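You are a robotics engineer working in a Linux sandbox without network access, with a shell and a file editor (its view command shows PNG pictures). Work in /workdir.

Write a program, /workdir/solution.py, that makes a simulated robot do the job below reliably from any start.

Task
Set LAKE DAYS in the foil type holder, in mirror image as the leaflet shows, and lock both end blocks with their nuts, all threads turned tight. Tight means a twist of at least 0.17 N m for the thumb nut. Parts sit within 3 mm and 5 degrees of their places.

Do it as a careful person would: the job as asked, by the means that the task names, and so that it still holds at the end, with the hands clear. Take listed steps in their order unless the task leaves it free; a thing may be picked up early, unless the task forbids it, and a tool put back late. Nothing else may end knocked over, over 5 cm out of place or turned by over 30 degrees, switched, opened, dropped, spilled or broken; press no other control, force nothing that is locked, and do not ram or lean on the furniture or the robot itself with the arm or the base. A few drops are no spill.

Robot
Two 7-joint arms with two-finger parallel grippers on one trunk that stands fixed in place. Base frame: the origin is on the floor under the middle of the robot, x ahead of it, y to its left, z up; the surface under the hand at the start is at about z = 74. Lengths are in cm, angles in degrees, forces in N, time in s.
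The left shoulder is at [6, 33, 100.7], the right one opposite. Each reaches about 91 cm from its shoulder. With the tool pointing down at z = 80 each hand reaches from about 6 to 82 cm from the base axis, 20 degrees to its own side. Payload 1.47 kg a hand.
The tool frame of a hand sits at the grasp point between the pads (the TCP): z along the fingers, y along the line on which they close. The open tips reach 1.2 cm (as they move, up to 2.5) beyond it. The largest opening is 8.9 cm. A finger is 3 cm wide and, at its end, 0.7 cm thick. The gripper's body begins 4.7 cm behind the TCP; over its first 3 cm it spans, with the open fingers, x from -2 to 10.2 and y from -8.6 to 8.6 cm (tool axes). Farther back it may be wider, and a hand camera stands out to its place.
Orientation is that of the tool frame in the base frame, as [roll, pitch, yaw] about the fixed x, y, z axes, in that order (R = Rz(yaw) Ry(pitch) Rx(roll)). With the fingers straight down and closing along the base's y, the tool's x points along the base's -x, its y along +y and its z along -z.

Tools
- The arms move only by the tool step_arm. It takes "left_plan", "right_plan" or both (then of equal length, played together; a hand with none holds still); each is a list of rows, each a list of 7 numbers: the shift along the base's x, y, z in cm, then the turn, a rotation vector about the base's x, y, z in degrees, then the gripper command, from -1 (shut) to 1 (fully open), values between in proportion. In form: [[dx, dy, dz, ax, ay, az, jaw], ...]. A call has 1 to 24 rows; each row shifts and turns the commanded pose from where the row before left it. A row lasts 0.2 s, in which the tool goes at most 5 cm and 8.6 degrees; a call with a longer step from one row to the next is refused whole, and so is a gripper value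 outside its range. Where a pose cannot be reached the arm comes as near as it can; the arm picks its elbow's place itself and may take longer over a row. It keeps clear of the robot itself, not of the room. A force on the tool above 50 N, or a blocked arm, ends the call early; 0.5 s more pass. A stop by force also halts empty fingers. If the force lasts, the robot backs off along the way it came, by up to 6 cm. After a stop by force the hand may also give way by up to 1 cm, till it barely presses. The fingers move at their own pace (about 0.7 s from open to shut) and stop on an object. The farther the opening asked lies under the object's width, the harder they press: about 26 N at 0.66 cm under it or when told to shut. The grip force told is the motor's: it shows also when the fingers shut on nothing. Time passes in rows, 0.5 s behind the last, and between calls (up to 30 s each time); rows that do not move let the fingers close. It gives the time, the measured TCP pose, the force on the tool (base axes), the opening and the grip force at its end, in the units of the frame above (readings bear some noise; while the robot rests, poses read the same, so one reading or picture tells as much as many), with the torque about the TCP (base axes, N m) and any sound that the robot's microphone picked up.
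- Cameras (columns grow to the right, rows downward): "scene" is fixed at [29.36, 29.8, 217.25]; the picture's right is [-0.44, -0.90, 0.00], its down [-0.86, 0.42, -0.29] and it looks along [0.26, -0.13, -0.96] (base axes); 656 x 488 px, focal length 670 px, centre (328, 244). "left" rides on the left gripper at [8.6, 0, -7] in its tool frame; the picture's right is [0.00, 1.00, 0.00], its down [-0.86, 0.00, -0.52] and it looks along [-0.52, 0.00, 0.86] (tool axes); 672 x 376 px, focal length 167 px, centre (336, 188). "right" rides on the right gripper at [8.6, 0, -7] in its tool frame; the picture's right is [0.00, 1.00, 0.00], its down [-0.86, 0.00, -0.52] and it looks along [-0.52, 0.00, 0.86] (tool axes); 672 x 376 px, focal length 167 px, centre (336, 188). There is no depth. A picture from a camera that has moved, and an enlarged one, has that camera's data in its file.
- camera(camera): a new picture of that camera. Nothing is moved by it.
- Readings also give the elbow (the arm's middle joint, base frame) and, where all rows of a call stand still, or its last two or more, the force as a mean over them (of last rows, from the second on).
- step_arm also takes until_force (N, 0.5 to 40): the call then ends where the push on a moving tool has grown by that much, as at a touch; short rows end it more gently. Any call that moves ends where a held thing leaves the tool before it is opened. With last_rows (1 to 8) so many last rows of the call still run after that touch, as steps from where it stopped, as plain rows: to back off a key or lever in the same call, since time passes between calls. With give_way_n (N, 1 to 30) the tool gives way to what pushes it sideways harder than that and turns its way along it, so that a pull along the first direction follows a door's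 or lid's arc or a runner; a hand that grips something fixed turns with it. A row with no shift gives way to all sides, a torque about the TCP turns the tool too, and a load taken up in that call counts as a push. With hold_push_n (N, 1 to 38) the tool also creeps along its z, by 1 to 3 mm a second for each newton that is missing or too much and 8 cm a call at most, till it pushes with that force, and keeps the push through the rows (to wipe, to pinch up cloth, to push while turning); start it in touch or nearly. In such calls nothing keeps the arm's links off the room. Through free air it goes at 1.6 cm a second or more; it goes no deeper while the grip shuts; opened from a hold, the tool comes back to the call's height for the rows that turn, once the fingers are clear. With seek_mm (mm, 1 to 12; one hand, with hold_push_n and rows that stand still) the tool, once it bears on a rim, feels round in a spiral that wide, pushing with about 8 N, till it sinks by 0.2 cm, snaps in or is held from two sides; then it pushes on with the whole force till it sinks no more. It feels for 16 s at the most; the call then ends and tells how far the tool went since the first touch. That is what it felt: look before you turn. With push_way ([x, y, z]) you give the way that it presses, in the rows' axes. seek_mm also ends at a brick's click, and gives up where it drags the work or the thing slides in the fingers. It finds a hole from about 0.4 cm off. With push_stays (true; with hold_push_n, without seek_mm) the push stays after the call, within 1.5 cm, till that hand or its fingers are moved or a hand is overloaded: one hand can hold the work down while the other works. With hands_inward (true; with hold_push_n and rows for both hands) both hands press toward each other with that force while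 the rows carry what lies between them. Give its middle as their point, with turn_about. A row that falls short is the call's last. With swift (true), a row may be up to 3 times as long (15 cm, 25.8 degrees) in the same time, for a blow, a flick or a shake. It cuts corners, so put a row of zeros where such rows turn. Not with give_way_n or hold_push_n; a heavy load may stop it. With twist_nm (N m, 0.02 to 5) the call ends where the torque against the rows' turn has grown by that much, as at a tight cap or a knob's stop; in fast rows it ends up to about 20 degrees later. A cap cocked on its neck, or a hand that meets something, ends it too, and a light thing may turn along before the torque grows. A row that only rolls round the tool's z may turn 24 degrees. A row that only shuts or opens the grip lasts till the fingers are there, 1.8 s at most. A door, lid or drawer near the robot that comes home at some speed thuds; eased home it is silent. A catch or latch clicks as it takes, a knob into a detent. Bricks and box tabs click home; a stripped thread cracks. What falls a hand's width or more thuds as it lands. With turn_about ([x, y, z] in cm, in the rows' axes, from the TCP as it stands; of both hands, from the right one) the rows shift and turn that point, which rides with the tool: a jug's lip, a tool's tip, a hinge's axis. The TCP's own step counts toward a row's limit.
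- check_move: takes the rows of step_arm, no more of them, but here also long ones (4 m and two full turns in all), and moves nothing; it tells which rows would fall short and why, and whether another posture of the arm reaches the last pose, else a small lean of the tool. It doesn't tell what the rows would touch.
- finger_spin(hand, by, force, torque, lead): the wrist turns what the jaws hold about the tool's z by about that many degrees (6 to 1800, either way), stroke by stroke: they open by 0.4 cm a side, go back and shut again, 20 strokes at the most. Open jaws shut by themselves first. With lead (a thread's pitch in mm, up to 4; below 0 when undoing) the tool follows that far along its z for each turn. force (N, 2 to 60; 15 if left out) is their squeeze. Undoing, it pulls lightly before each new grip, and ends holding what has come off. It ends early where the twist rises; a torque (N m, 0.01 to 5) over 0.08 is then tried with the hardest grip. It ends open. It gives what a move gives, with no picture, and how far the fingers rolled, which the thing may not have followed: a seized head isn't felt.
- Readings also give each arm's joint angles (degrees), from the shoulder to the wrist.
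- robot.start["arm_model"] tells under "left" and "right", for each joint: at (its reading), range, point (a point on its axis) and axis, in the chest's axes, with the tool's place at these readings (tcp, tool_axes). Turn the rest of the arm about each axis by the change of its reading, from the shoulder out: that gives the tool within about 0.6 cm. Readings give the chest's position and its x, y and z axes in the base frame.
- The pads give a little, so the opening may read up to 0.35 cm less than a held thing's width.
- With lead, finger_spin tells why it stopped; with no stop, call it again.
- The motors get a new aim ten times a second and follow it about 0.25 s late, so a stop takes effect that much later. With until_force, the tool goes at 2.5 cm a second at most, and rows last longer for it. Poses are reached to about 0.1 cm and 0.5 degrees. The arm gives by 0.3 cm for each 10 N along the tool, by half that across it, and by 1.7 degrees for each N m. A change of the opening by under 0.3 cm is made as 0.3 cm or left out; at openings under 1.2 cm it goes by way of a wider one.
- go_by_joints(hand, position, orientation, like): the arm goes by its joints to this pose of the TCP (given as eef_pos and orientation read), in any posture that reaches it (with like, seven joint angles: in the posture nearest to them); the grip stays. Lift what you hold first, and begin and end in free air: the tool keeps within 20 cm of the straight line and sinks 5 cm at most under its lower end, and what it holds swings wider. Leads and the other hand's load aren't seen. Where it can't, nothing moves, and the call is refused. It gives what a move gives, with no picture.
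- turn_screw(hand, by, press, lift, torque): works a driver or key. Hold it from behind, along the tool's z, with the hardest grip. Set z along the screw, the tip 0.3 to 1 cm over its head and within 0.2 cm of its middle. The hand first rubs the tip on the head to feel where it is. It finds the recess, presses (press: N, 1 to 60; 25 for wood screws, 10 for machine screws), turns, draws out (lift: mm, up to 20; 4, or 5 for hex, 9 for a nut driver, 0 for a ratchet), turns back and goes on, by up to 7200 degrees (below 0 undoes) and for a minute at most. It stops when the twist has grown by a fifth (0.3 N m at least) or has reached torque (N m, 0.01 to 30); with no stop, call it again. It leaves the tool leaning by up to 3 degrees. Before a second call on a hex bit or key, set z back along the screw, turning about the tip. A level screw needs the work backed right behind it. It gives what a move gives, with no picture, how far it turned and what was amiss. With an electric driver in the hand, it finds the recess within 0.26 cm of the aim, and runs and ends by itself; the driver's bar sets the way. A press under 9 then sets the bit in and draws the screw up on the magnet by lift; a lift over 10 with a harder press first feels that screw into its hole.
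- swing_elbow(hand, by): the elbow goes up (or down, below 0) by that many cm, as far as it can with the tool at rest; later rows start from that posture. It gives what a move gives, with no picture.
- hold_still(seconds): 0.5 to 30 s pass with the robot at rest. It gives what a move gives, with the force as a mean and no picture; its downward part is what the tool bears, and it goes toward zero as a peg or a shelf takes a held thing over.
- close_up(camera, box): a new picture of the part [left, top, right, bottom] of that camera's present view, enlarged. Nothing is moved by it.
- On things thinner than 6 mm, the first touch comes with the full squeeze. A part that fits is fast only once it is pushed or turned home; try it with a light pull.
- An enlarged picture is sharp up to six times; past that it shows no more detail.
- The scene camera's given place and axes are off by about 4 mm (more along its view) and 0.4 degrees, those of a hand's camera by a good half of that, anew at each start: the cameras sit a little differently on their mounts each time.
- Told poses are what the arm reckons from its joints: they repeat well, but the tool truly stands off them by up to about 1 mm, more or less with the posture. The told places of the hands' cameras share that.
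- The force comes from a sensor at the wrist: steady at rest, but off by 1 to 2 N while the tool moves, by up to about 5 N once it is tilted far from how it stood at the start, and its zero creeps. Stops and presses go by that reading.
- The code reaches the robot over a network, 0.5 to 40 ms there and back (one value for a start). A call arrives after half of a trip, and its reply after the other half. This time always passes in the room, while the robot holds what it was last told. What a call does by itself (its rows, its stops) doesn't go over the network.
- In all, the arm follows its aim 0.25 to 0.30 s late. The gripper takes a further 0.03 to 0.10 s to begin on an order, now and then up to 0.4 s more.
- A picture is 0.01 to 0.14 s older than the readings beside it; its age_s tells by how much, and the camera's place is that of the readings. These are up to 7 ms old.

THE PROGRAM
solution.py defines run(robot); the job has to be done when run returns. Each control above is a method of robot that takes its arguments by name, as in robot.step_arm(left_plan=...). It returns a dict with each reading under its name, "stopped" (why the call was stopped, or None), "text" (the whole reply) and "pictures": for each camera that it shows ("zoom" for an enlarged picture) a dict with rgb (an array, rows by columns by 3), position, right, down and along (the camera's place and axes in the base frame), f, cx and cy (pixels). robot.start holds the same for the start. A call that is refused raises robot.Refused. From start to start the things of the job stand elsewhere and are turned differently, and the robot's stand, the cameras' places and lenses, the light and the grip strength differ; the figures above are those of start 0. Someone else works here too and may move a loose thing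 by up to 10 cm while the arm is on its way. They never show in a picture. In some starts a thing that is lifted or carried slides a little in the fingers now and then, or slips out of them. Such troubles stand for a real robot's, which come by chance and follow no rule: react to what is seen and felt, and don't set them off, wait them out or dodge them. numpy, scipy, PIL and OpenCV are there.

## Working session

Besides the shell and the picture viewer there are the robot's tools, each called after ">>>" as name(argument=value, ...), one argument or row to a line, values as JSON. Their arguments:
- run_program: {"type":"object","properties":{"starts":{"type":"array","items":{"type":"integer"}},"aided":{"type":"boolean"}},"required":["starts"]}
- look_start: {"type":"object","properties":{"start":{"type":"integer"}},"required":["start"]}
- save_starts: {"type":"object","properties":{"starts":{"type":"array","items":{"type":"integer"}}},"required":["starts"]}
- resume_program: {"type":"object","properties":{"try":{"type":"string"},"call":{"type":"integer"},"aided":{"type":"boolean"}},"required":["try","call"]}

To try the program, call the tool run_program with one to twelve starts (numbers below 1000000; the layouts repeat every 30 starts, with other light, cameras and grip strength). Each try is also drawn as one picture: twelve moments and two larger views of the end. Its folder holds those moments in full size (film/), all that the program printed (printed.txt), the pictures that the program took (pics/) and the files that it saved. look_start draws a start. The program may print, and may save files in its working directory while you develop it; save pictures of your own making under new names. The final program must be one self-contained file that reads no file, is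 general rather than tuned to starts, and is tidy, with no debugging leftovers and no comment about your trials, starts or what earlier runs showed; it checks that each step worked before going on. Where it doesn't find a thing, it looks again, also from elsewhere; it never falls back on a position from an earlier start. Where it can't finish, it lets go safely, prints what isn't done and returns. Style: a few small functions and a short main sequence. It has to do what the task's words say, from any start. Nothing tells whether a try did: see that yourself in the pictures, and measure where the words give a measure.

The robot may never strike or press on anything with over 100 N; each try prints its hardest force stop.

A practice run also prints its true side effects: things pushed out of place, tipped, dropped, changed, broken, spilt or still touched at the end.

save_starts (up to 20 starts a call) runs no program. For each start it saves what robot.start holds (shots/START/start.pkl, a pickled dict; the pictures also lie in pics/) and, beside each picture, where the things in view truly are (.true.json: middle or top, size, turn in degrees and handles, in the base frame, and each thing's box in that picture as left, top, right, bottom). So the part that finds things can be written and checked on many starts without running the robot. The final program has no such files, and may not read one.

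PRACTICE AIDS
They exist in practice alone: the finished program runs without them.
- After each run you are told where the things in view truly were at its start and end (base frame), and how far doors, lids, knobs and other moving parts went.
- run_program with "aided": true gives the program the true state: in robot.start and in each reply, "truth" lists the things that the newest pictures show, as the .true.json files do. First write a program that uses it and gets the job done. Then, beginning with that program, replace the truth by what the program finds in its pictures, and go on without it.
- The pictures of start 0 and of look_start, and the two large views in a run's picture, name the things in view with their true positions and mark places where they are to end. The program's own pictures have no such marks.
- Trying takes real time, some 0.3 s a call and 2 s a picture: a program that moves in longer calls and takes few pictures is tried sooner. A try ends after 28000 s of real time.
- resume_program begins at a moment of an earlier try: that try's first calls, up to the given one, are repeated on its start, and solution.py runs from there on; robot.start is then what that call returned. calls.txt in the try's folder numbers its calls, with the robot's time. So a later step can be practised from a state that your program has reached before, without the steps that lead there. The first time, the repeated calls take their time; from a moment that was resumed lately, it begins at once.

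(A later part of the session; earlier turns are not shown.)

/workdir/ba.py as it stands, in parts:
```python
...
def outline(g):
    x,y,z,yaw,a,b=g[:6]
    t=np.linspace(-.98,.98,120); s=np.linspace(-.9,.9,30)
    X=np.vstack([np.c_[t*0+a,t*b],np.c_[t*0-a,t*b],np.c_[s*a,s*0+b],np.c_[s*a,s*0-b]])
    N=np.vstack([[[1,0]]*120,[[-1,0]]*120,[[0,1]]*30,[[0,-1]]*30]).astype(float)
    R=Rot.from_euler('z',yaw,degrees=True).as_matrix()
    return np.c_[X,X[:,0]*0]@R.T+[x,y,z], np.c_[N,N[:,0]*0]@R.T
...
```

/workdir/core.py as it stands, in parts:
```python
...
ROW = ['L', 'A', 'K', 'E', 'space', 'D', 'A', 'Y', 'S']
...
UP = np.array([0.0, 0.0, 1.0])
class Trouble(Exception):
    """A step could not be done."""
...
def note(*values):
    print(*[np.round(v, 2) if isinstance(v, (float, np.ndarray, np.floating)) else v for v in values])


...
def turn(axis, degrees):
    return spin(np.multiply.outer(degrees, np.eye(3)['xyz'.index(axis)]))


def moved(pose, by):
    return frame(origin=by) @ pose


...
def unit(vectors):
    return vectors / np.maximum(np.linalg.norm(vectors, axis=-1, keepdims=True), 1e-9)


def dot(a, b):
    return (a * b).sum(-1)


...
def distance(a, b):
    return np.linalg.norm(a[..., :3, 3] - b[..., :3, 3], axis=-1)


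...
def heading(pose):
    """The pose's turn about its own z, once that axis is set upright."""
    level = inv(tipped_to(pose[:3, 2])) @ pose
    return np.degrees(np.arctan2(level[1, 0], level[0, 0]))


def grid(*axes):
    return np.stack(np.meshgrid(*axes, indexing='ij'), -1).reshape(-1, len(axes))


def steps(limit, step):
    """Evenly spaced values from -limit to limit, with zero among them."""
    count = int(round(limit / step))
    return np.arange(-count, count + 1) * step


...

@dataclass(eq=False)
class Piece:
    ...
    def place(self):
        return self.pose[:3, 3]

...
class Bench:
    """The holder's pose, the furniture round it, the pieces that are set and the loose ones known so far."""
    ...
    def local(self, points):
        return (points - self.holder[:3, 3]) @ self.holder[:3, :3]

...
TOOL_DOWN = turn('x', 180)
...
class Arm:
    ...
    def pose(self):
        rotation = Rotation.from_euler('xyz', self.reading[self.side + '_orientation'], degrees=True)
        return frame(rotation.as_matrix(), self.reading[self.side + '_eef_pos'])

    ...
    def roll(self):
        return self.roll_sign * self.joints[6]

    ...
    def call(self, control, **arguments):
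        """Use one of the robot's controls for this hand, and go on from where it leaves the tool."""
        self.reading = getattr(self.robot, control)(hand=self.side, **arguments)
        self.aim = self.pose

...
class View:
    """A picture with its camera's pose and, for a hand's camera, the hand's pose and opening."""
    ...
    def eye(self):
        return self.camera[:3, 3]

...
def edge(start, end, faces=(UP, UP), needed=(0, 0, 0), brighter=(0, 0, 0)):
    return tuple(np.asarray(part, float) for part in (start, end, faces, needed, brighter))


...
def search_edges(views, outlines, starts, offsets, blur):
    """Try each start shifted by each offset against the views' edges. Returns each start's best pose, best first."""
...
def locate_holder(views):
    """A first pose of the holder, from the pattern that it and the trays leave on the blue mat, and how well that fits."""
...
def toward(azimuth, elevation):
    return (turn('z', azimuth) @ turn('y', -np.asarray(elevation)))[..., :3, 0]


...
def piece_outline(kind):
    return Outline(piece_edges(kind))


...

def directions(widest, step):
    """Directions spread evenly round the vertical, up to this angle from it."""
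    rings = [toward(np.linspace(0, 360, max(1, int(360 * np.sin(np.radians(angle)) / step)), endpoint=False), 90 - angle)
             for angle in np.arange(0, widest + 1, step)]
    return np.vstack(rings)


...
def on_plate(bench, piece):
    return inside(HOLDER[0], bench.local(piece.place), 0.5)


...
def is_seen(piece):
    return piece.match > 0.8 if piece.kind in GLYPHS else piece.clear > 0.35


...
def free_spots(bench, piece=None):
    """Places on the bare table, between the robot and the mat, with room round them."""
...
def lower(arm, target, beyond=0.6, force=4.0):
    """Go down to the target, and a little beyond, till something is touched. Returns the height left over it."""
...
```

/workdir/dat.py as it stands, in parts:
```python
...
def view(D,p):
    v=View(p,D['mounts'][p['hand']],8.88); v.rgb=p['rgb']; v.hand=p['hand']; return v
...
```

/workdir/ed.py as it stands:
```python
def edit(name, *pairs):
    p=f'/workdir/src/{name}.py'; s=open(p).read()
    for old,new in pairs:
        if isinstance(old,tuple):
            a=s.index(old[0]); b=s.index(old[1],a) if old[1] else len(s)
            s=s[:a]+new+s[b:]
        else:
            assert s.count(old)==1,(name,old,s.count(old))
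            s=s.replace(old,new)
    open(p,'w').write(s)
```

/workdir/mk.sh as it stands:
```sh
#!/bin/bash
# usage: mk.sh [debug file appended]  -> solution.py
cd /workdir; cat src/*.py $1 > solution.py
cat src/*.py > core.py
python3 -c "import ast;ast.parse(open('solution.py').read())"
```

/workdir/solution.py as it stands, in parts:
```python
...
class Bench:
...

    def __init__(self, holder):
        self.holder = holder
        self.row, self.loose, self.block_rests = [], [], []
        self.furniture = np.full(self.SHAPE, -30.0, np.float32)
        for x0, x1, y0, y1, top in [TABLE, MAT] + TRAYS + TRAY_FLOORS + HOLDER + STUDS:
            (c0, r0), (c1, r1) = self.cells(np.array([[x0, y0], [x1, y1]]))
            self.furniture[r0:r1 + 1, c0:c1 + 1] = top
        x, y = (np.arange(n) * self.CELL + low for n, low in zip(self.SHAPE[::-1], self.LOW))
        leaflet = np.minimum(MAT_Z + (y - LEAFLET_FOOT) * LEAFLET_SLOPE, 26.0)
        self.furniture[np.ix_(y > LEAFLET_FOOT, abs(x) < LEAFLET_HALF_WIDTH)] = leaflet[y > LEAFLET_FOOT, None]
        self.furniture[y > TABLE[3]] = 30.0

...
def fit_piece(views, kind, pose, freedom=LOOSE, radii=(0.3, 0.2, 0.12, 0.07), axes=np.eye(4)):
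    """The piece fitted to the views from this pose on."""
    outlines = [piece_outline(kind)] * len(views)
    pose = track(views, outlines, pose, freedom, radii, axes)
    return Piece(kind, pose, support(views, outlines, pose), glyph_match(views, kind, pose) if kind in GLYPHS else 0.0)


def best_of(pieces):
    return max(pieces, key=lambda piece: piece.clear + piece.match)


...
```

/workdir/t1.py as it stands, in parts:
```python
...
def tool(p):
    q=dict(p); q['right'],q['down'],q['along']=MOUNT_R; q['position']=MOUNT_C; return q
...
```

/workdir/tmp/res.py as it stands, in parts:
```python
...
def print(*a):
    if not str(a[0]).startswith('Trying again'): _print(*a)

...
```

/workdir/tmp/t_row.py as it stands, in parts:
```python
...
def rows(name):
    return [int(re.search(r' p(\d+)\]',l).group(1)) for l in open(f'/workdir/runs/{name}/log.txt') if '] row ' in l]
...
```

>>> resume_program(
  try="019_start42",
  call=106,
)

```text
start 42: the program ran to its end; ended at 695 s after 8 calls; force stops 0; side effects: none; picture: runs/023_start42/film.png
truly, at the start (base frame, cm): letter l type middle [52.9, 0.7, 76.4], turned -52.0 degrees; letter a type middle [53.5, -8.9, 76.4], turned 83.0 degrees; letter k type middle [69.8, 21.8, 76.4], turned 39.0 degrees; letter e type middle [73.9, -27.5, 76.4], turned -178.0 degrees; word space middle [77.8, -32.1, 76.2], turned -34.0 degrees; letter d type middle [47.1, 14.8, 75.2], turned -82.0 degrees; letter a type middle [57.7, 21.7, 76.8], turned 107.0 degrees; letter y type middle [49.1, -16.4, 76.4], turned 124.0 degrees; letter s type middle [75.0, -42.5, 76.4], turned -109.0 degrees; end block middle [72.5, -33.4, 76.5], turned -90.0 degrees; end block middle [72.5, 32.6, 76.5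], turned -90.0 degrees; thumb nut middle [74.1, -20.6, 75.8], turned -80.0 degrees; thumb nut middle [40.9, 19.8, 74.6], turned -10.0 degrees; letter n type middle [55.8, 26.0, 76.8], turned -90.0 degrees; type holder middle [65.2, -1.5, 77.0], turned -90.0 degrees; letter f type middle [62.2, 20.2, 76.8], turned -90.0 degrees
truly, at the end (base frame, cm): letter l type middle [52.9, 0.7, 76.4], turned -52.0 degrees; letter a type middle [53.5, -8.9, 76.4], turned 83.0 degrees; letter k type middle [69.8, 21.8, 76.4], turned 39.0 degrees; letter e type middle [73.9, -27.5, 76.4], turned -178.0 degrees; word space middle [77.8, -32.1, 76.2], turned -34.0 degrees; letter d type middle [47.1, 14.8, 75.2], turned -82.0 degrees; letter a type middle [57.7, 21.7, 76.8], turned 107.0 degrees; letter y type middle [49.1, -16.4, 76.4], turned 124.0 degrees; letter s type middle [75.0, -42.5, 76.4], turned -109.0 degrees; end block middle [60.0, -12.9, 77.3], turned -90.0 degrees; end block middle [72.5, 32.6, 76.5], turned -90.0 degrees; thumb nut middle [59.9, -14.0, 78.4], turned -101.0 degrees; thumb nut middle [40.9, 19.8, 74.6], turned -10.0 degrees; type holder middle [65.1, -1.5, 77.0], turned -90.0 degrees; blue job board middle [75.5, -1.5, 75.0], turned -90.0 degrees; letter r type middle [55.8, -34.8, 76.8], turned -90.0 degrees
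start 435.1 [59.91, -13.96, 80.5] [-180.0, 0.0, -169.3] 3.53 900.0 6 None
spin 0.19 453.9 [59.93, -13.91, 80.5] [179.7, 0.6, 8.0] 3.53 1.0 2 the twist at the wrist rose to the torque asked for
spin 0.19 464.9 [59.92, -13.91, 80.49] [179.9, 0.6, 7.1] 3.56 0.0 2 the twist at the wrist rose to the torque asked for
spin 0.19 540.4 [59.97, -13.91, 80.47] [179.1, 0.8, -42.2] 3.53 360.0 11 None
spin 0.21 553.0 [59.94, -13.89, 80.48] [179.5, 0.5, -66.5] 3.64 21.0 2 the twist at the wrist rose to the torque asked for
spin 0.21 600.6 [59.91, -13.93, 80.46] [-179.8, 1.1, 6.3] 3.53 334.0 7 the twist at the wrist rose to the torque asked for
spin 0.21 611.6 [59.92, -13.93, 80.46] [-179.9, 1.1, 5.1] 3.53 1.0 2 the twist at the wrist rose to the torque asked for
spin 0.23 663.4 [59.97, -13.92, 80.44] [-179.2, -0.2, 114.3] 3.53 308.0 7 the twist at the wrist rose to the torque asked for
spin 0.23 694.5 [59.96, -13.96, 80.47] [179.0, 0.3, -64.7] 3.53 360.0 5 None
```

```bash
cd /workdir && cat > tmp/e1.py <<'EOF'
import sys; sys.path.insert(0,'/workdir')
from ed import edit
edit('i_act',
 ("NUT_TORQUE = 0.25\n", "NUT_PITCH = 0.1\nRUNNING_DOWN, LAST_TURNS = [(720, 0.25)] * 4, [(360, 0.22)] * 5\n"),
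 (("def spin_down", "def tighten"), '''def spin_down(arm, tool, drop, spins):
    """Turn the nut by these angles, with these torques, following it down by the drop. Returns why that stopped."""
    sunk = 0.0
    for angle, torque in spins:
        upright = turn('z', heading(arm.aim @ TOOL_DOWN)) @ TOOL_DOWN
        if lower(arm, moved(upright, tool[:3, 3] - sunk * UP), beyond=0.0) > 0.3:
            raise Trouble('the fingers met something on their way down to the thumb nut')
        arm.call('finger_spin', by=angle, lead=10 * NUT_PITCH, torque=torque)
        note('  spin', arm.reading['stopped'], arm.pose[:3, 3] - tool[:3, 3], arm.force, arm.gap, arm.reading['fingers rolled'])
        if arm.reading['stopped']:
            return arm.reading['stopped']
        sunk = min(sunk + NUT_PITCH * angle / 360, drop)
    return ''


'''),
 ("    stop = spin_down(arm, moved(tool, place - nut.place), max(place[2] - seat, 0), 3 if was_down else 8)\n",
  "    spins = LAST_TURNS if was_down else RUNNING_DOWN + LAST_TURNS\n    stop = spin_down(arm, moved(tool, place - nut.place), max(place[2] - seat, 0), spins)\n"))
EOF
python3 tmp/e1.py; ./mk.sh; python3 -m pyflakes core.py 2>/dev/null | head; awk 'length>120' core.py | wc -l; awk 'length>130' core.py | grep -v note | cut -c1-200
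```

```text
18
    start = search_edges(views, [piece_outline('nut')] * 2, [nut.pose], grid(steps(0.4, 0.1), steps(0.4, 0.1), steps(0.9, 0.1)), 0.06)
```

```bash
cd /workdir && cat > tmp/e1.py <<'EOF'
import sys; sys.path.insert(0,'/workdir')
from ed import edit
edit('b_arm',
 ('''        """Use one of the robot's controls for this hand, and go on from where it leaves the tool."""
        self.reading = getattr(self.robot, control)(hand=self.side, **arguments)
        self.aim = self.pose
''', '''        """Use one of the robot's controls for this hand, and go on from where it leaves the tool."""
        try:
            self.reading = getattr(self.robot, control)(hand=self.side, **arguments)
        except self.robot.Refused as refusal:
            raise Trouble(f'{control} was refused: {refusal}')
        self.aim = self.pose
'''),
 ('''            self.reading = self.robot.step_arm(**{self.side + '_plan': rows.tolist()}, **options)
''', '''            try:
                self.reading = self.robot.step_arm(**{self.side + '_plan': rows.tolist()}, **options)
            except self.robot.Refused as refusal:
                return str(refusal)
'''))
edit('d_holder', ("with suppress(arm.robot.Refused):", "with suppress(Trouble):"))
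edit('f_shapes',
 ("""        piece = best_of([body] * (not len(hidden)) + [fit_piece(views, letter, pose) for letter in letters for pose in hidden])
""", """        piece = best_of([fit_piece(views, letter, pose) for letter in letters for pose in hidden] or [body])
"""))
EOF
python3 tmp/e1.py
cat > final.py <<'EOF'
# builds the tidy solution.py: src without the note() lines; lists unused names and long lines
import glob,re,ast,collections
s=''.join(open(p).read() for p in sorted(glob.glob('/workdir/src/*.py')))
s=re.sub(r"def note\(\*values\):\n.*\n\n\n",'',s)
s=re.sub(r"^ *note\(.*\n",'',s,flags=re.M)
s=s.rstrip('\n')+'\n'
open('/workdir/solution.py','w').write(s)
t=ast.parse(s)
loads=collections.Counter(n.id for n in ast.walk(t) if isinstance(n,ast.Name) and isinstance(n.ctx,ast.Load))
attrs=collections.Counter(n.attr for n in ast.walk(t) if isinstance(n,ast.Attribute) and isinstance(n.ctx,ast.Load))
for n in ast.walk(t):
    if isinstance(n,(ast.FunctionDef,ast.ClassDef)) and not loads[n.name] and not attrs[n.name] and n.name not in('run','__init__'): print('unused def',n.name)
    if isinstance(n,ast.alias) and not loads[(n.asname or n.name)]: print('unused import',n.name)
    if isinstance(n,ast.Attribute) and isinstance(n.ctx,ast.Store) and not attrs[n.attr]: print('unused attr',n.attr)
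    if isinstance(n,ast.FunctionDef):
        used={m.id for m in ast.walk(n) if isinstance(m,ast.Name) and isinstance(m.ctx,ast.Load)}
        for m in ast.walk(n):
            name=m.id if isinstance(m,ast.Name) and isinstance(m.ctx,ast.Store) else m.arg if isinstance(m,ast.arg) else None
            if name and name not in used and name not in('_','self'): print('unused local',n.name,name)
for n in t.body:
    if isinstance(n,ast.Assign):
        for m in ast.walk(n):
            if isinstance(m,ast.Name) and isinstance(m.ctx,ast.Store) and not loads[m.id] and m.id!='_': print('unused global',m.id)
for i,l in enumerate(s.split('\n'),1):
    if len(l)>120: print(i,len(l),l.strip())
print(len(s.split('\n')),'lines', 'note' in s and [l for l in s.split('\n') if 'note' in l])
EOF
python3 final.py
```

```text
unused local box_edges i
532 124 self.points, self.along, self.faces, self.needed, self.brighter = (np.array(column, float) for column in zip(*rows))
549 125 facing = (dot(outline.faces, sight[:, None]).max(1) > 0.1) & (dot(outline.needed, sight) >= 0.25 * outline.needed.any(1))
687 123 """A first pose of the holder, from the pattern that it and the trays leave on the blue mat, and how well that fits."""
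711 122 return [edge(start, end, brighter=-unit((start + end) * (1, 1, 0))) for start, end in zip(loop, np.roll(loop, -1, 0))]
1049 121 rings = [toward(np.linspace(0, 360, max(1, int(360 * np.sin(np.radians(angle)) / step)), endpoint=False), 90 - angle)
1116 128 shows_face = body.kind != 'nut' or any(abs(dot(unit(view.eye - body.place), body.pose[:3, 2])) > 0.35 for view in views)
1324 122 return tools, np.where(shares > 0.22, 1 / np.maximum(shares, 0.22) + 0.3 * abs(offsets[:, 0]) + 4 * on_letter, np.inf)
1494 123 fits = [fit_piece([view], kind, start, (0.2, 0.05, 0.2, 0, 5, 0), (0.2, 0.12, 0.07), tool) for start in (pose, *found)]
1495 121 seen = fits[0] if fits[0].clear + fits[0].match > best_of(fits).clear + best_of(fits).match - 0.03 else best_of(fits)
1573 134 start = search_edges(views, [piece_outline('nut')] * 2, [nut.pose], grid(steps(0.4, 0.1), steps(0.4, 0.1), steps(0.9, 0.1)), 0.06)
1623 125 places = moved(turn('z', steps(180, 15)) @ TOOL_DOWN, free_spots(bench).reshape(-1, 1, 3) + 6 * UP).reshape(-1, 4, 4)
1661 122 strays = [other for other in bench.loose if other is not piece and other.kind != 'unknown' and on_plate(bench, other)]
1723 lines ['    """Look at a place from above and from its sides till it is plain what lies there, and note that piece.']
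```

```bash
cd /workdir && for d in runs/019_start*; do grep " row " $d/log.txt | tail -1 | cut -d']' -f3 | sed 's/([0-9.]*)//g'; done; grep -c "out of its place" runs/01[489]_start*/log.txt | grep -v ":0"
```

```text
 block:-0.00 nut:-0.01 L:+0.04 A:+0.09 K:+0.04 E:+0.05 space:-0.02 D:+0.03 A:+0.03 Y:+0.01 S:+0.04 block:+0.00 nut:-0.01
 block:+0.00 nut:-0.02 L:+0.00 A:+0.06 K:+0.01 E:-0.04 space:-0.02 D:+0.02 A:+0.03 Y:+0.03 S:+0.05 block:-0.00 nut:-0.02
 block:-0.03
 block:+0.00 nut:-0.01 L:+0.02 A:+0.09 K:+0.11 E:+0.13 space:+0.14 D:+0.07 A:+0.07 Y:+0.05 S:+0.03 block:-0.00 nut:-0.01
 block:+0.00 nut:-0.02 L:+0.02 A:+0.06 K:+0.06 E:+0.09 space:+0.06 D:+0.07 A:+0.11 Y:+0.09 S:+0.12 block:-0.00 nut:-0.02
 block:-0.00 nut:-0.01 L:+0.02 A:+0.10 K:+0.11 E:+0.12 space:+0.14 D:+0.08 A:+0.11 Y:+0.10 S:+0.06 block:-0.00 nut:-0.02
 block:-0.00 nut:-0.01 L:+0.03 A:+0.09 K:+0.09 E:+0.09 space:+0.12 D:+0.01 A:+0.05 Y:+0.02 S:+0.05 block:+0.00 nut:-0.01
 block:-0.00 nut:-0.01 L:+0.04 A:+0.08 K:+0.08 E:+0.07 space:+0.03 D:+0.07 A:+0.10 Y:+0.07 S:+0.07 block:-0.00 nut:-0.03
 block:+0.00 nut:-0.01 L:+0.04 A:+0.07 K:+0.08 E:+0.10 space:+0.10 D:+0.08 A:+0.08 Y:+0.06 S:+0.05 block:+0.00 nut:-0.03
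 block:-0.00 nut:-0.00 L:+0.03 A:+0.06 K:+0.04 E:+0.06 space:+0.07 D:-0.00 A:+0.01 Y:+0.00 S:+0.01 block:+0.00 nut:-0.02
 block:-0.00 nut:-0.01 L:+0.03 A:+0.09 K:+0.10 E:+0.12 space:+0.12 D:+0.04 A:+0.07 Y:+0.05 S:+0.08 block:-0.00 nut:-0.03
 block:-0.00 nut:-0.02 L:-0.00 A:+0.08 K:+0.07 E:+0.05 space:+0.07 D:+0.04 A:+0.08 Y:+0.06 S:+0.07 block:+0.00 nut:-0.02
runs/014_start0/log.txt:1
runs/014_start10/log.txt:1
runs/014_start11/log.txt:1
runs/014_start2/log.txt:1
runs/014_start5/log.txt:1
runs/014_start8/log.txt:1
runs/018_start11/log.txt:1
runs/018_start17/log.txt:2
runs/018_start39/log.txt:1
runs/018_start53/log.txt:1
runs/019_start46/log.txt:1
```

```bash
cd /workdir && cat > tmp/t_sl.py <<'EOF'
import glob,re,numpy as np,sys,collections
R=collections.defaultdict(list)
for d in sorted(glob.glob(f'runs/{sys.argv[1]}_start*')):
    L=open(d+'/log.txt').read().split('\n'); side=None
    for i,l in enumerate(L):
        m=re.search(r'MOVE (\w+) (\w+)',l)
        if m: side=m[2]
        if ' slid ' in l and ' row ' in L[i+1]:
            s=float(l.split('slid')[1].split()[0])
            items=re.findall(r'(\w+):([+-][\d.]+)',L[i+1])
            R[(len(items),items[-1][0])].append((-s,float(items[-1][1]),side=='left'))
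allv=[]
for k in sorted(R):
    v=np.array(R[k]); allv.append(v); print(k,len(v),'over',v[:,0].mean().round(3),v[:,0].std().round(3),'res',v[:,1].mean().round(3),v[:,1].std().round(3),'min/max',v[:,1].min(),v[:,1].max())
v=np.vstack(allv)
for s in (0,1):
    w=v[v[:,2]==s]; print('left' if s else 'right',len(w),w[:,:2].mean(0).round(3),w[:,:2].std(0).round(3),np.corrcoef(w[:,0],w[:,1])[0,1].round(2))
print(np.percentile(v[:,0],[0,5,25,50,75,95,100]))
EOF
python3 tmp/t_sl.py 019; grep -B12 -A12 "out of its place" runs/019_start46/log.txt | cut -c1-220
```

```text
(3, 'L') 12 over -0.011 0.057 res -0.036 0.062 min/max -0.16 0.05
(4, 'A') 11 over 0.009 0.034 res 0.05 0.021 min/max 0.01 0.08
(5, 'K') 11 over 0.007 0.022 res 0.02 0.033 min/max -0.04 0.07
(6, 'E') 11 over 0.035 0.027 res 0.022 0.037 min/max -0.04 0.07
(7, 'space') 11 over 0.016 0.031 res 0.065 0.073 min/max -0.07 0.14
(8, 'D') 11 over 0.013 0.027 res -0.006 0.06 min/max -0.14 0.08
(9, 'A') 11 over 0.011 0.03 res 0.031 0.027 min/max -0.01 0.07
(10, 'Y') 11 over 0.015 0.032 res 0.043 0.037 min/max -0.03 0.1
(11, 'S') 11 over 0.023 0.024 res 0.055 0.031 min/max 0.02 0.13
right 63 [0.019 0.032] [0.037 0.06 ] 0.15
left 37 [0.002 0.016] [0.029 0.045] 0.28
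[-0.13   -0.0305 -0.01    0.01    0.03    0.07    0.09  ]
[364s c128 p53] MOVE L right True [-11.45 -17.94  -1.6 ] 7.5 7.5 363.8
[367s c130 p54]   again L [-0.04 -0.09  0.  ] 1.15 0.72 0.96
[370s c131 p54]   grasp [-0.04 -0.02 -0.14] [-0.4  0.5  0.4] False
[372s c132 p54]   grip 2.4 2.39 [-0.4  0.6  0.4]
[376s c135 p55]   hold L [ 0.08  0.   -0.14] -0.59 far -0.16 aside 0.04 0.68 0.6 2.39
[376s c136 p56]   holder [ 0.03 -0.05] 0.08 0.68
[381s c139 p56]   lower [0.02 0.03 0.02] [-0.6  0.5  0.7] 2.39 True
[381s c140 p57]   hold L [-0.06  0.   -0.  ] -1.17 far 0.04 aside 0.05 0.68 0.78 2.39
[381s c141 p58]   holder [ 0.01 -0.02] -0.01 0.67
[381s c141 p58]   slide [-0.37  0.01  0.06] 0.3 [-0.6  0.5  0.7]
[383s c142 p58]   slid -0.0 [-1.2  1.2  0.5]
[390s c148 p61] row [-0.04 -0.01  0.08] block:+0.00(0.86) nut:-0.02(0.69) L:-0.16(0.99)
[390s c148 p61] TROUBLE the type L is out of its place in the holder
[394s c154 p64] row [-0.05 -0.02  0.07] block:-0.05(0.57) nut:-0.02(0.68)
[427s c186 p84] STATE 5
[427s c186 p84] MOVE L right True [7.91 0.02 1.2 ] 0.0 0.0 426.9
[436s c188 p85]   again L [-0.04 -0.01  0.  ] 0.02 0.77 0.98
[440s c189 p85]   grasp [ 0.04  0.02 -0.09] [-0.6  0.8  0.2] False
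[441s c190 p85]   grip 2.4 2.39 [-0.5  0.8  0.3]
[444s c193 p86]   hold L [ 0.02 -0.   -0.02] -0.21 far -0.03 aside 0.0 0.7 0.73 2.39
[444s c194 p87]   holder [ 0.01 -0.04] -0.0 0.68
[450s c197 p87]   lower [ 0.05 -0.    0.02] [-0.4  0.9  0.7] 2.39 True
[450s c198 p88]   hold L [ 0.02 -0.01 -0.07] -0.99 far -0.06 aside 0.04 0.73 0.84 2.39
[450s c199 p89]   holder [-0.01 -0.04] -0.01 0.71
[450s c199 p89]   slide [-0.36  0.04  0.05] 0.31 [-0.4  0.9  0.7]
```

```bash
cd /workdir && cat > tmp/e1.py <<'EOF'
import sys; sys.path.insert(0,'/workdir')
from ed import edit
edit('g_stock',
 ("def check_row(arm, bench):", '''def is_in_place(bench, piece, goal, is_newest):
    """Whether a piece in the holder is at its goal. The newest type is held to less, and the last must leave room."""
    off = bench.local(piece.place) - goal[:3, 3]
    if is_newest and piece.kind == ROW[-1] and off[0] < -0.06:
        return False
    return is_seen(piece) and np.linalg.norm(off) < (0.15 if is_newest and piece.kind in ROW else 0.24)


def check_row(arm, bench):'''),
 ("""        leeway = 0.15 if kind in ROW and piece is row[-1] else 0.26
        if not is_seen(piece) or distance(piece.pose, bench.holder @ goal) > leeway:
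""", """        if not is_in_place(bench, piece, goal, piece is row[-1]):
"""),
 ("and note that piece.", "and list that piece."))
edit('c_cam',
 ("""        self.points, self.along, self.faces, self.needed, self.brighter = (np.array(column, float) for column in zip(*rows))
""", """        self.points, self.along, self.faces, self.needed, self.brighter = map(np.array, zip(*rows))
"""),
 ("""    facing = (dot(outline.faces, sight[:, None]).max(1) > 0.1) & (dot(outline.needed, sight) >= 0.25 * outline.needed.any(1))
""", """    facing = dot(outline.faces, sight[:, None]).max(1) > 0.1
    facing &= dot(outline.needed, sight) >= 0.25 * outline.needed.any(1)
"""))
edit('d_holder',
 ('''"""A first pose of the holder, from the pattern that it and the trays leave on the blue mat, and how well that fits."""''',
  '''"""A first pose of the holder, from the pattern that it and the trays leave on the blue mat."""'''),
 ("    return best[::-1]\n", "    return best[1]\n"),
 ("""    return [edge(start, end, brighter=-unit((start + end) * (1, 1, 0))) for start, end in zip(loop, np.roll(loop, -1, 0))]
""", """    return [edge(a, b, brighter=-unit((a + b) * (1, 1, 0))) for a, b in zip(loop, np.roll(loop, -1, 0))]
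"""))
edit('g_stock',
 ("""    rough, _ = locate_holder([View(pictures['scene'])] + [View(pictures[arm.side], np.eye(4), arm.gap) for arm in arms])
    bench = Bench(rough)
""", """    views = [View(pictures['scene'])] + [View(pictures[arm.side], np.eye(4), arm.gap) for arm in arms]
    bench = Bench(locate_holder(views))
"""),
 ("bench.holder, _ = locate_holder(", "bench.holder = locate_holder("))
edit('f_shapes',
 ("for (i, j, k), a, b in product(((0, 1, 2), (1, 2, 0), (2, 0, 1)), (-1, 1), (-1, 1)):", "for (j, k), a, b in product(((1, 2), (2, 0), (0, 1)), (-1, 1), (-1, 1)):"),
 (("    rings = [toward(", "\n\ndef lying_ways"), """    angles = np.arange(0, widest + 1, step)
    counts = np.maximum(360 * np.sin(np.radians(angles)) / step, 1).astype(int)
    return np.vstack([toward(np.arange(count) * 360 / count, 90 - angle) for angle, count in zip(angles, counts)])
"""),
 ("""        shows_face = body.kind != 'nut' or any(abs(dot(unit(view.eye - body.place), body.pose[:3, 2])) > 0.35 for view in views)
        if shows_face and body.clear > max(0.6, 0.06 + max(other.clear for other in bodies if other.kind != body.kind)):
""", """        is_edge_on = all(abs(dot(unit(view.eye - body.place), body.pose[:3, 2])) < 0.35 for view in views)
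        rival = max(other.clear for other in bodies if other.kind != body.kind)
        if body.clear > max(0.6, rival + 0.06) and not (body.kind == 'nut' and is_edge_on):
"""))
edit('h_plan',
 ("""    return tools, np.where(shares > 0.22, 1 / np.maximum(shares, 0.22) + 0.3 * abs(offsets[:, 0]) + 4 * on_letter, np.inf)
""", """    weakness = 1 / np.maximum(shares, 0.22) + 0.3 * abs(offsets[:, 0]) + 4 * on_letter
    return tools, np.where(shares > 0.22, weakness, np.inf)
"""))
edit('i_act',
 (("    fits = [fit_piece([view], kind, start, (0.2, 0.05", "    if seen.clear < 0.4:"), """    kept, *others = (fit_piece([view], kind, start, (0.2, 0.05, 0.2, 0, 5, 0), (0.2, 0.12, 0.07), tool)
                     for start in (pose, *found))
    rival = best_of(others)
    seen = kept if kept.clear + kept.match > rival.clear + rival.match - 0.03 else rival
"""),
 ("""    start = search_edges(views, [piece_outline('nut')] * 2, [nut.pose], grid(steps(0.4, 0.1), steps(0.4, 0.1), steps(0.9, 0.1)), 0.06)
    seen = fit_piece(views, 'nut', start[0], """, """    offsets = grid(steps(0.4, 0.1), steps(0.4, 0.1), steps(0.9, 0.1))
    start = search_edges(views, [piece_outline('nut')] * 2, [nut.pose], offsets, 0.06)[0]
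    seen = fit_piece(views, 'nut', start, """),
 ("""        places = moved(turn('z', steps(180, 15)) @ TOOL_DOWN, free_spots(bench).reshape(-1, 1, 3) + 6 * UP).reshape(-1, 4, 4)
""", """        spots = free_spots(bench).reshape(-1, 1, 3) + 6 * UP
        places = moved(turn('z', steps(180, 15)) @ TOOL_DOWN, spots).reshape(-1, 4, 4)
"""))
edit('z_main',
 ("""    strays = [other for other in bench.loose if other is not piece and other.kind != 'unknown' and on_plate(bench, other)]
""", """    strays = [other for other in bench.loose if on_plate(bench, other) and other.kind != 'unknown']
    strays = [other for other in strays if other is not piece]
"""))
EOF
python3 tmp/e1.py; python3 final.py; ./mk.sh; python3 - <<'EOF'
import sys; sys.path.insert(0,'/workdir')
import numpy as np, importlib.util, glob
import core
old={}; exec(''.join(open(p).read() for p in sorted(glob.glob('/workdir/tmp/src_019/*.py'))).replace('@dataclass(eq=False)','@dataclass(eq=False)'), (old:=dict(__name__='core')))
for a in ((90,15),(40,20),(0,20)): print(np.abs(core.directions(*a)-old['directions'](*a)).max())
for k in ('L','nut','block'):
    a,b=core.piece_outline(k),old['piece_outline'](k)
    print([ (getattr(a,f).dtype, np.abs(getattr(a,f)-getattr(b,f)).max()) for f in ('points','along','faces','needed','brighter')])
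print([(k,round(g[0,3],3)) for k,g in core.STEPS])
EOF
sed -n '/^def advance/,$p' src/z_main.py
```

```text
1738 lines False
0.0
0.0
0.0
[(dtype('float64'), np.float64(0.0)), (dtype('float64'), np.float64(0.0)), (dtype('float64'), np.float64(0.0)), (dtype('float64'), np.float64(0.0)), (dtype('float64'), np.float64(0.0))]
[(dtype('float64'), np.float64(0.0)), (dtype('float64'), np.float64(0.0)), (dtype('float64'), np.float64(0.0)), (dtype('float64'), np.float64(0.0)), (dtype('float64'), np.float64(0.0))]
[(dtype('float64'), np.float64(0.0)), (dtype('float64'), np.float64(0.0)), (dtype('float64'), np.float64(0.0)), (dtype('float64'), np.float64(0.0)), (dtype('float64'), np.float64(0.0))]
[('block', np.float64(11.4)), ('nut', np.float64(12.45)), ('L', np.float64(8.05)), ('A', np.float64(6.089)), ('K', np.float64(3.903)), ('E', np.float64(1.967)), ('space', np.float64(0.456)), ('D', np.float64(-1.255)), ('A', np.float64(-3.491)), ('Y', np.float64(-5.827)), ('S', np.float64(-7.963)), ('block', np.float64(-11.4)), ('nut', np.float64(-12.45))]
def advance(arms, bench):
    """Do the next thing that the leaflet's next step needs."""
    kind, goal = STEPS[len(bench.row)]
    piece = choose(bench, kind)
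    strays = [other for other in bench.loose if on_plate(bench, other) and other.kind != 'unknown']
    strays = [other for other in strays if other is not piece]
    if strays:
        move(arms, bench, min(strays, key=lambda stray: bench.local(stray.place)[0]), None)
        return
    if kind == 'nut':
        if not on_stud(bench, piece, goal):
            on_thread = moved(goal, (NUT_ON_THREAD - goal[2, 3]) * UP)
            if move(arms, bench, piece, on_thread):
                bench.loose.append(Piece(kind, bench.holder @ on_thread))
            return
        arm = tighten(arms, bench, piece, goal)
        bench.loose.remove(piece)
    else:
        arm = move(arms, bench, piece, goal)
    if arm:
        bench.row.append(Piece(kind, bench.holder @ goal))
        misplaced = check_row(arm, bench)
        if misplaced:
            raise Trouble(f'{name_of(misplaced.kind)} is out of its place in the holder')


def recover(arms, bench):
    """After a mishap, find out anew where everything is; what is lost may lie on the pieces that are set."""
    check_row(nearest_arm(arms, bench, bench.holder[:3, 3]), bench)
    take_stock(arms, bench, survey_bench(arms, bench))
    for piece in bench.row[:-3:-1]:
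        if missing(bench):
            inspect(arms, bench, apply(piece.pose, np.array([(HOLE_X * (piece.kind == 'block'), 0, 0)]))[0] + 1.5 * UP)


def do_job(arms, bench):
    """Work through the steps, taking stock again after each mishap. Returns the trouble that is left, if any."""
    mishaps, trouble = 0, None
    for _ in range(100):
        if len(bench.row) == len(STEPS) or mishaps > 20:
            break
        try:
            if trouble:
                print(f'Trying again: {trouble}.')
                recover(arms, bench)
            trouble = None
            advance(arms, bench)
        except Trouble as mishap:
            mishaps, trouble = mishaps + 1, mishap
            for arm in arms:
                if not arm.parked:
                    let_go(arm, bench)
    return trouble


def run(robot):
    arms = [Arm(robot, side) for side in ('left', 'right')]
    try:
        bench = get_bearings(robot, arms)
    except Trouble as trouble:
        print(f'Nothing is done: {trouble}.')
        return
    trouble = do_job(arms, bench)
    for arm in arms:
        park(arm, bench)
    left_over = [f'{name_of(kind)} is not set' for kind, _ in STEPS[len(bench.row):]] + [str(trouble)] * bool(trouble)
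    print('Not done: ' + '; '.join(left_over) if left_over else 'LAKE DAYS is set and both nuts are tight.')
```

```bash
cd /workdir && python3 final.py && grep -n "note\|debug\|pickle\|open(" solution.py
```

```text
1738 lines False
```

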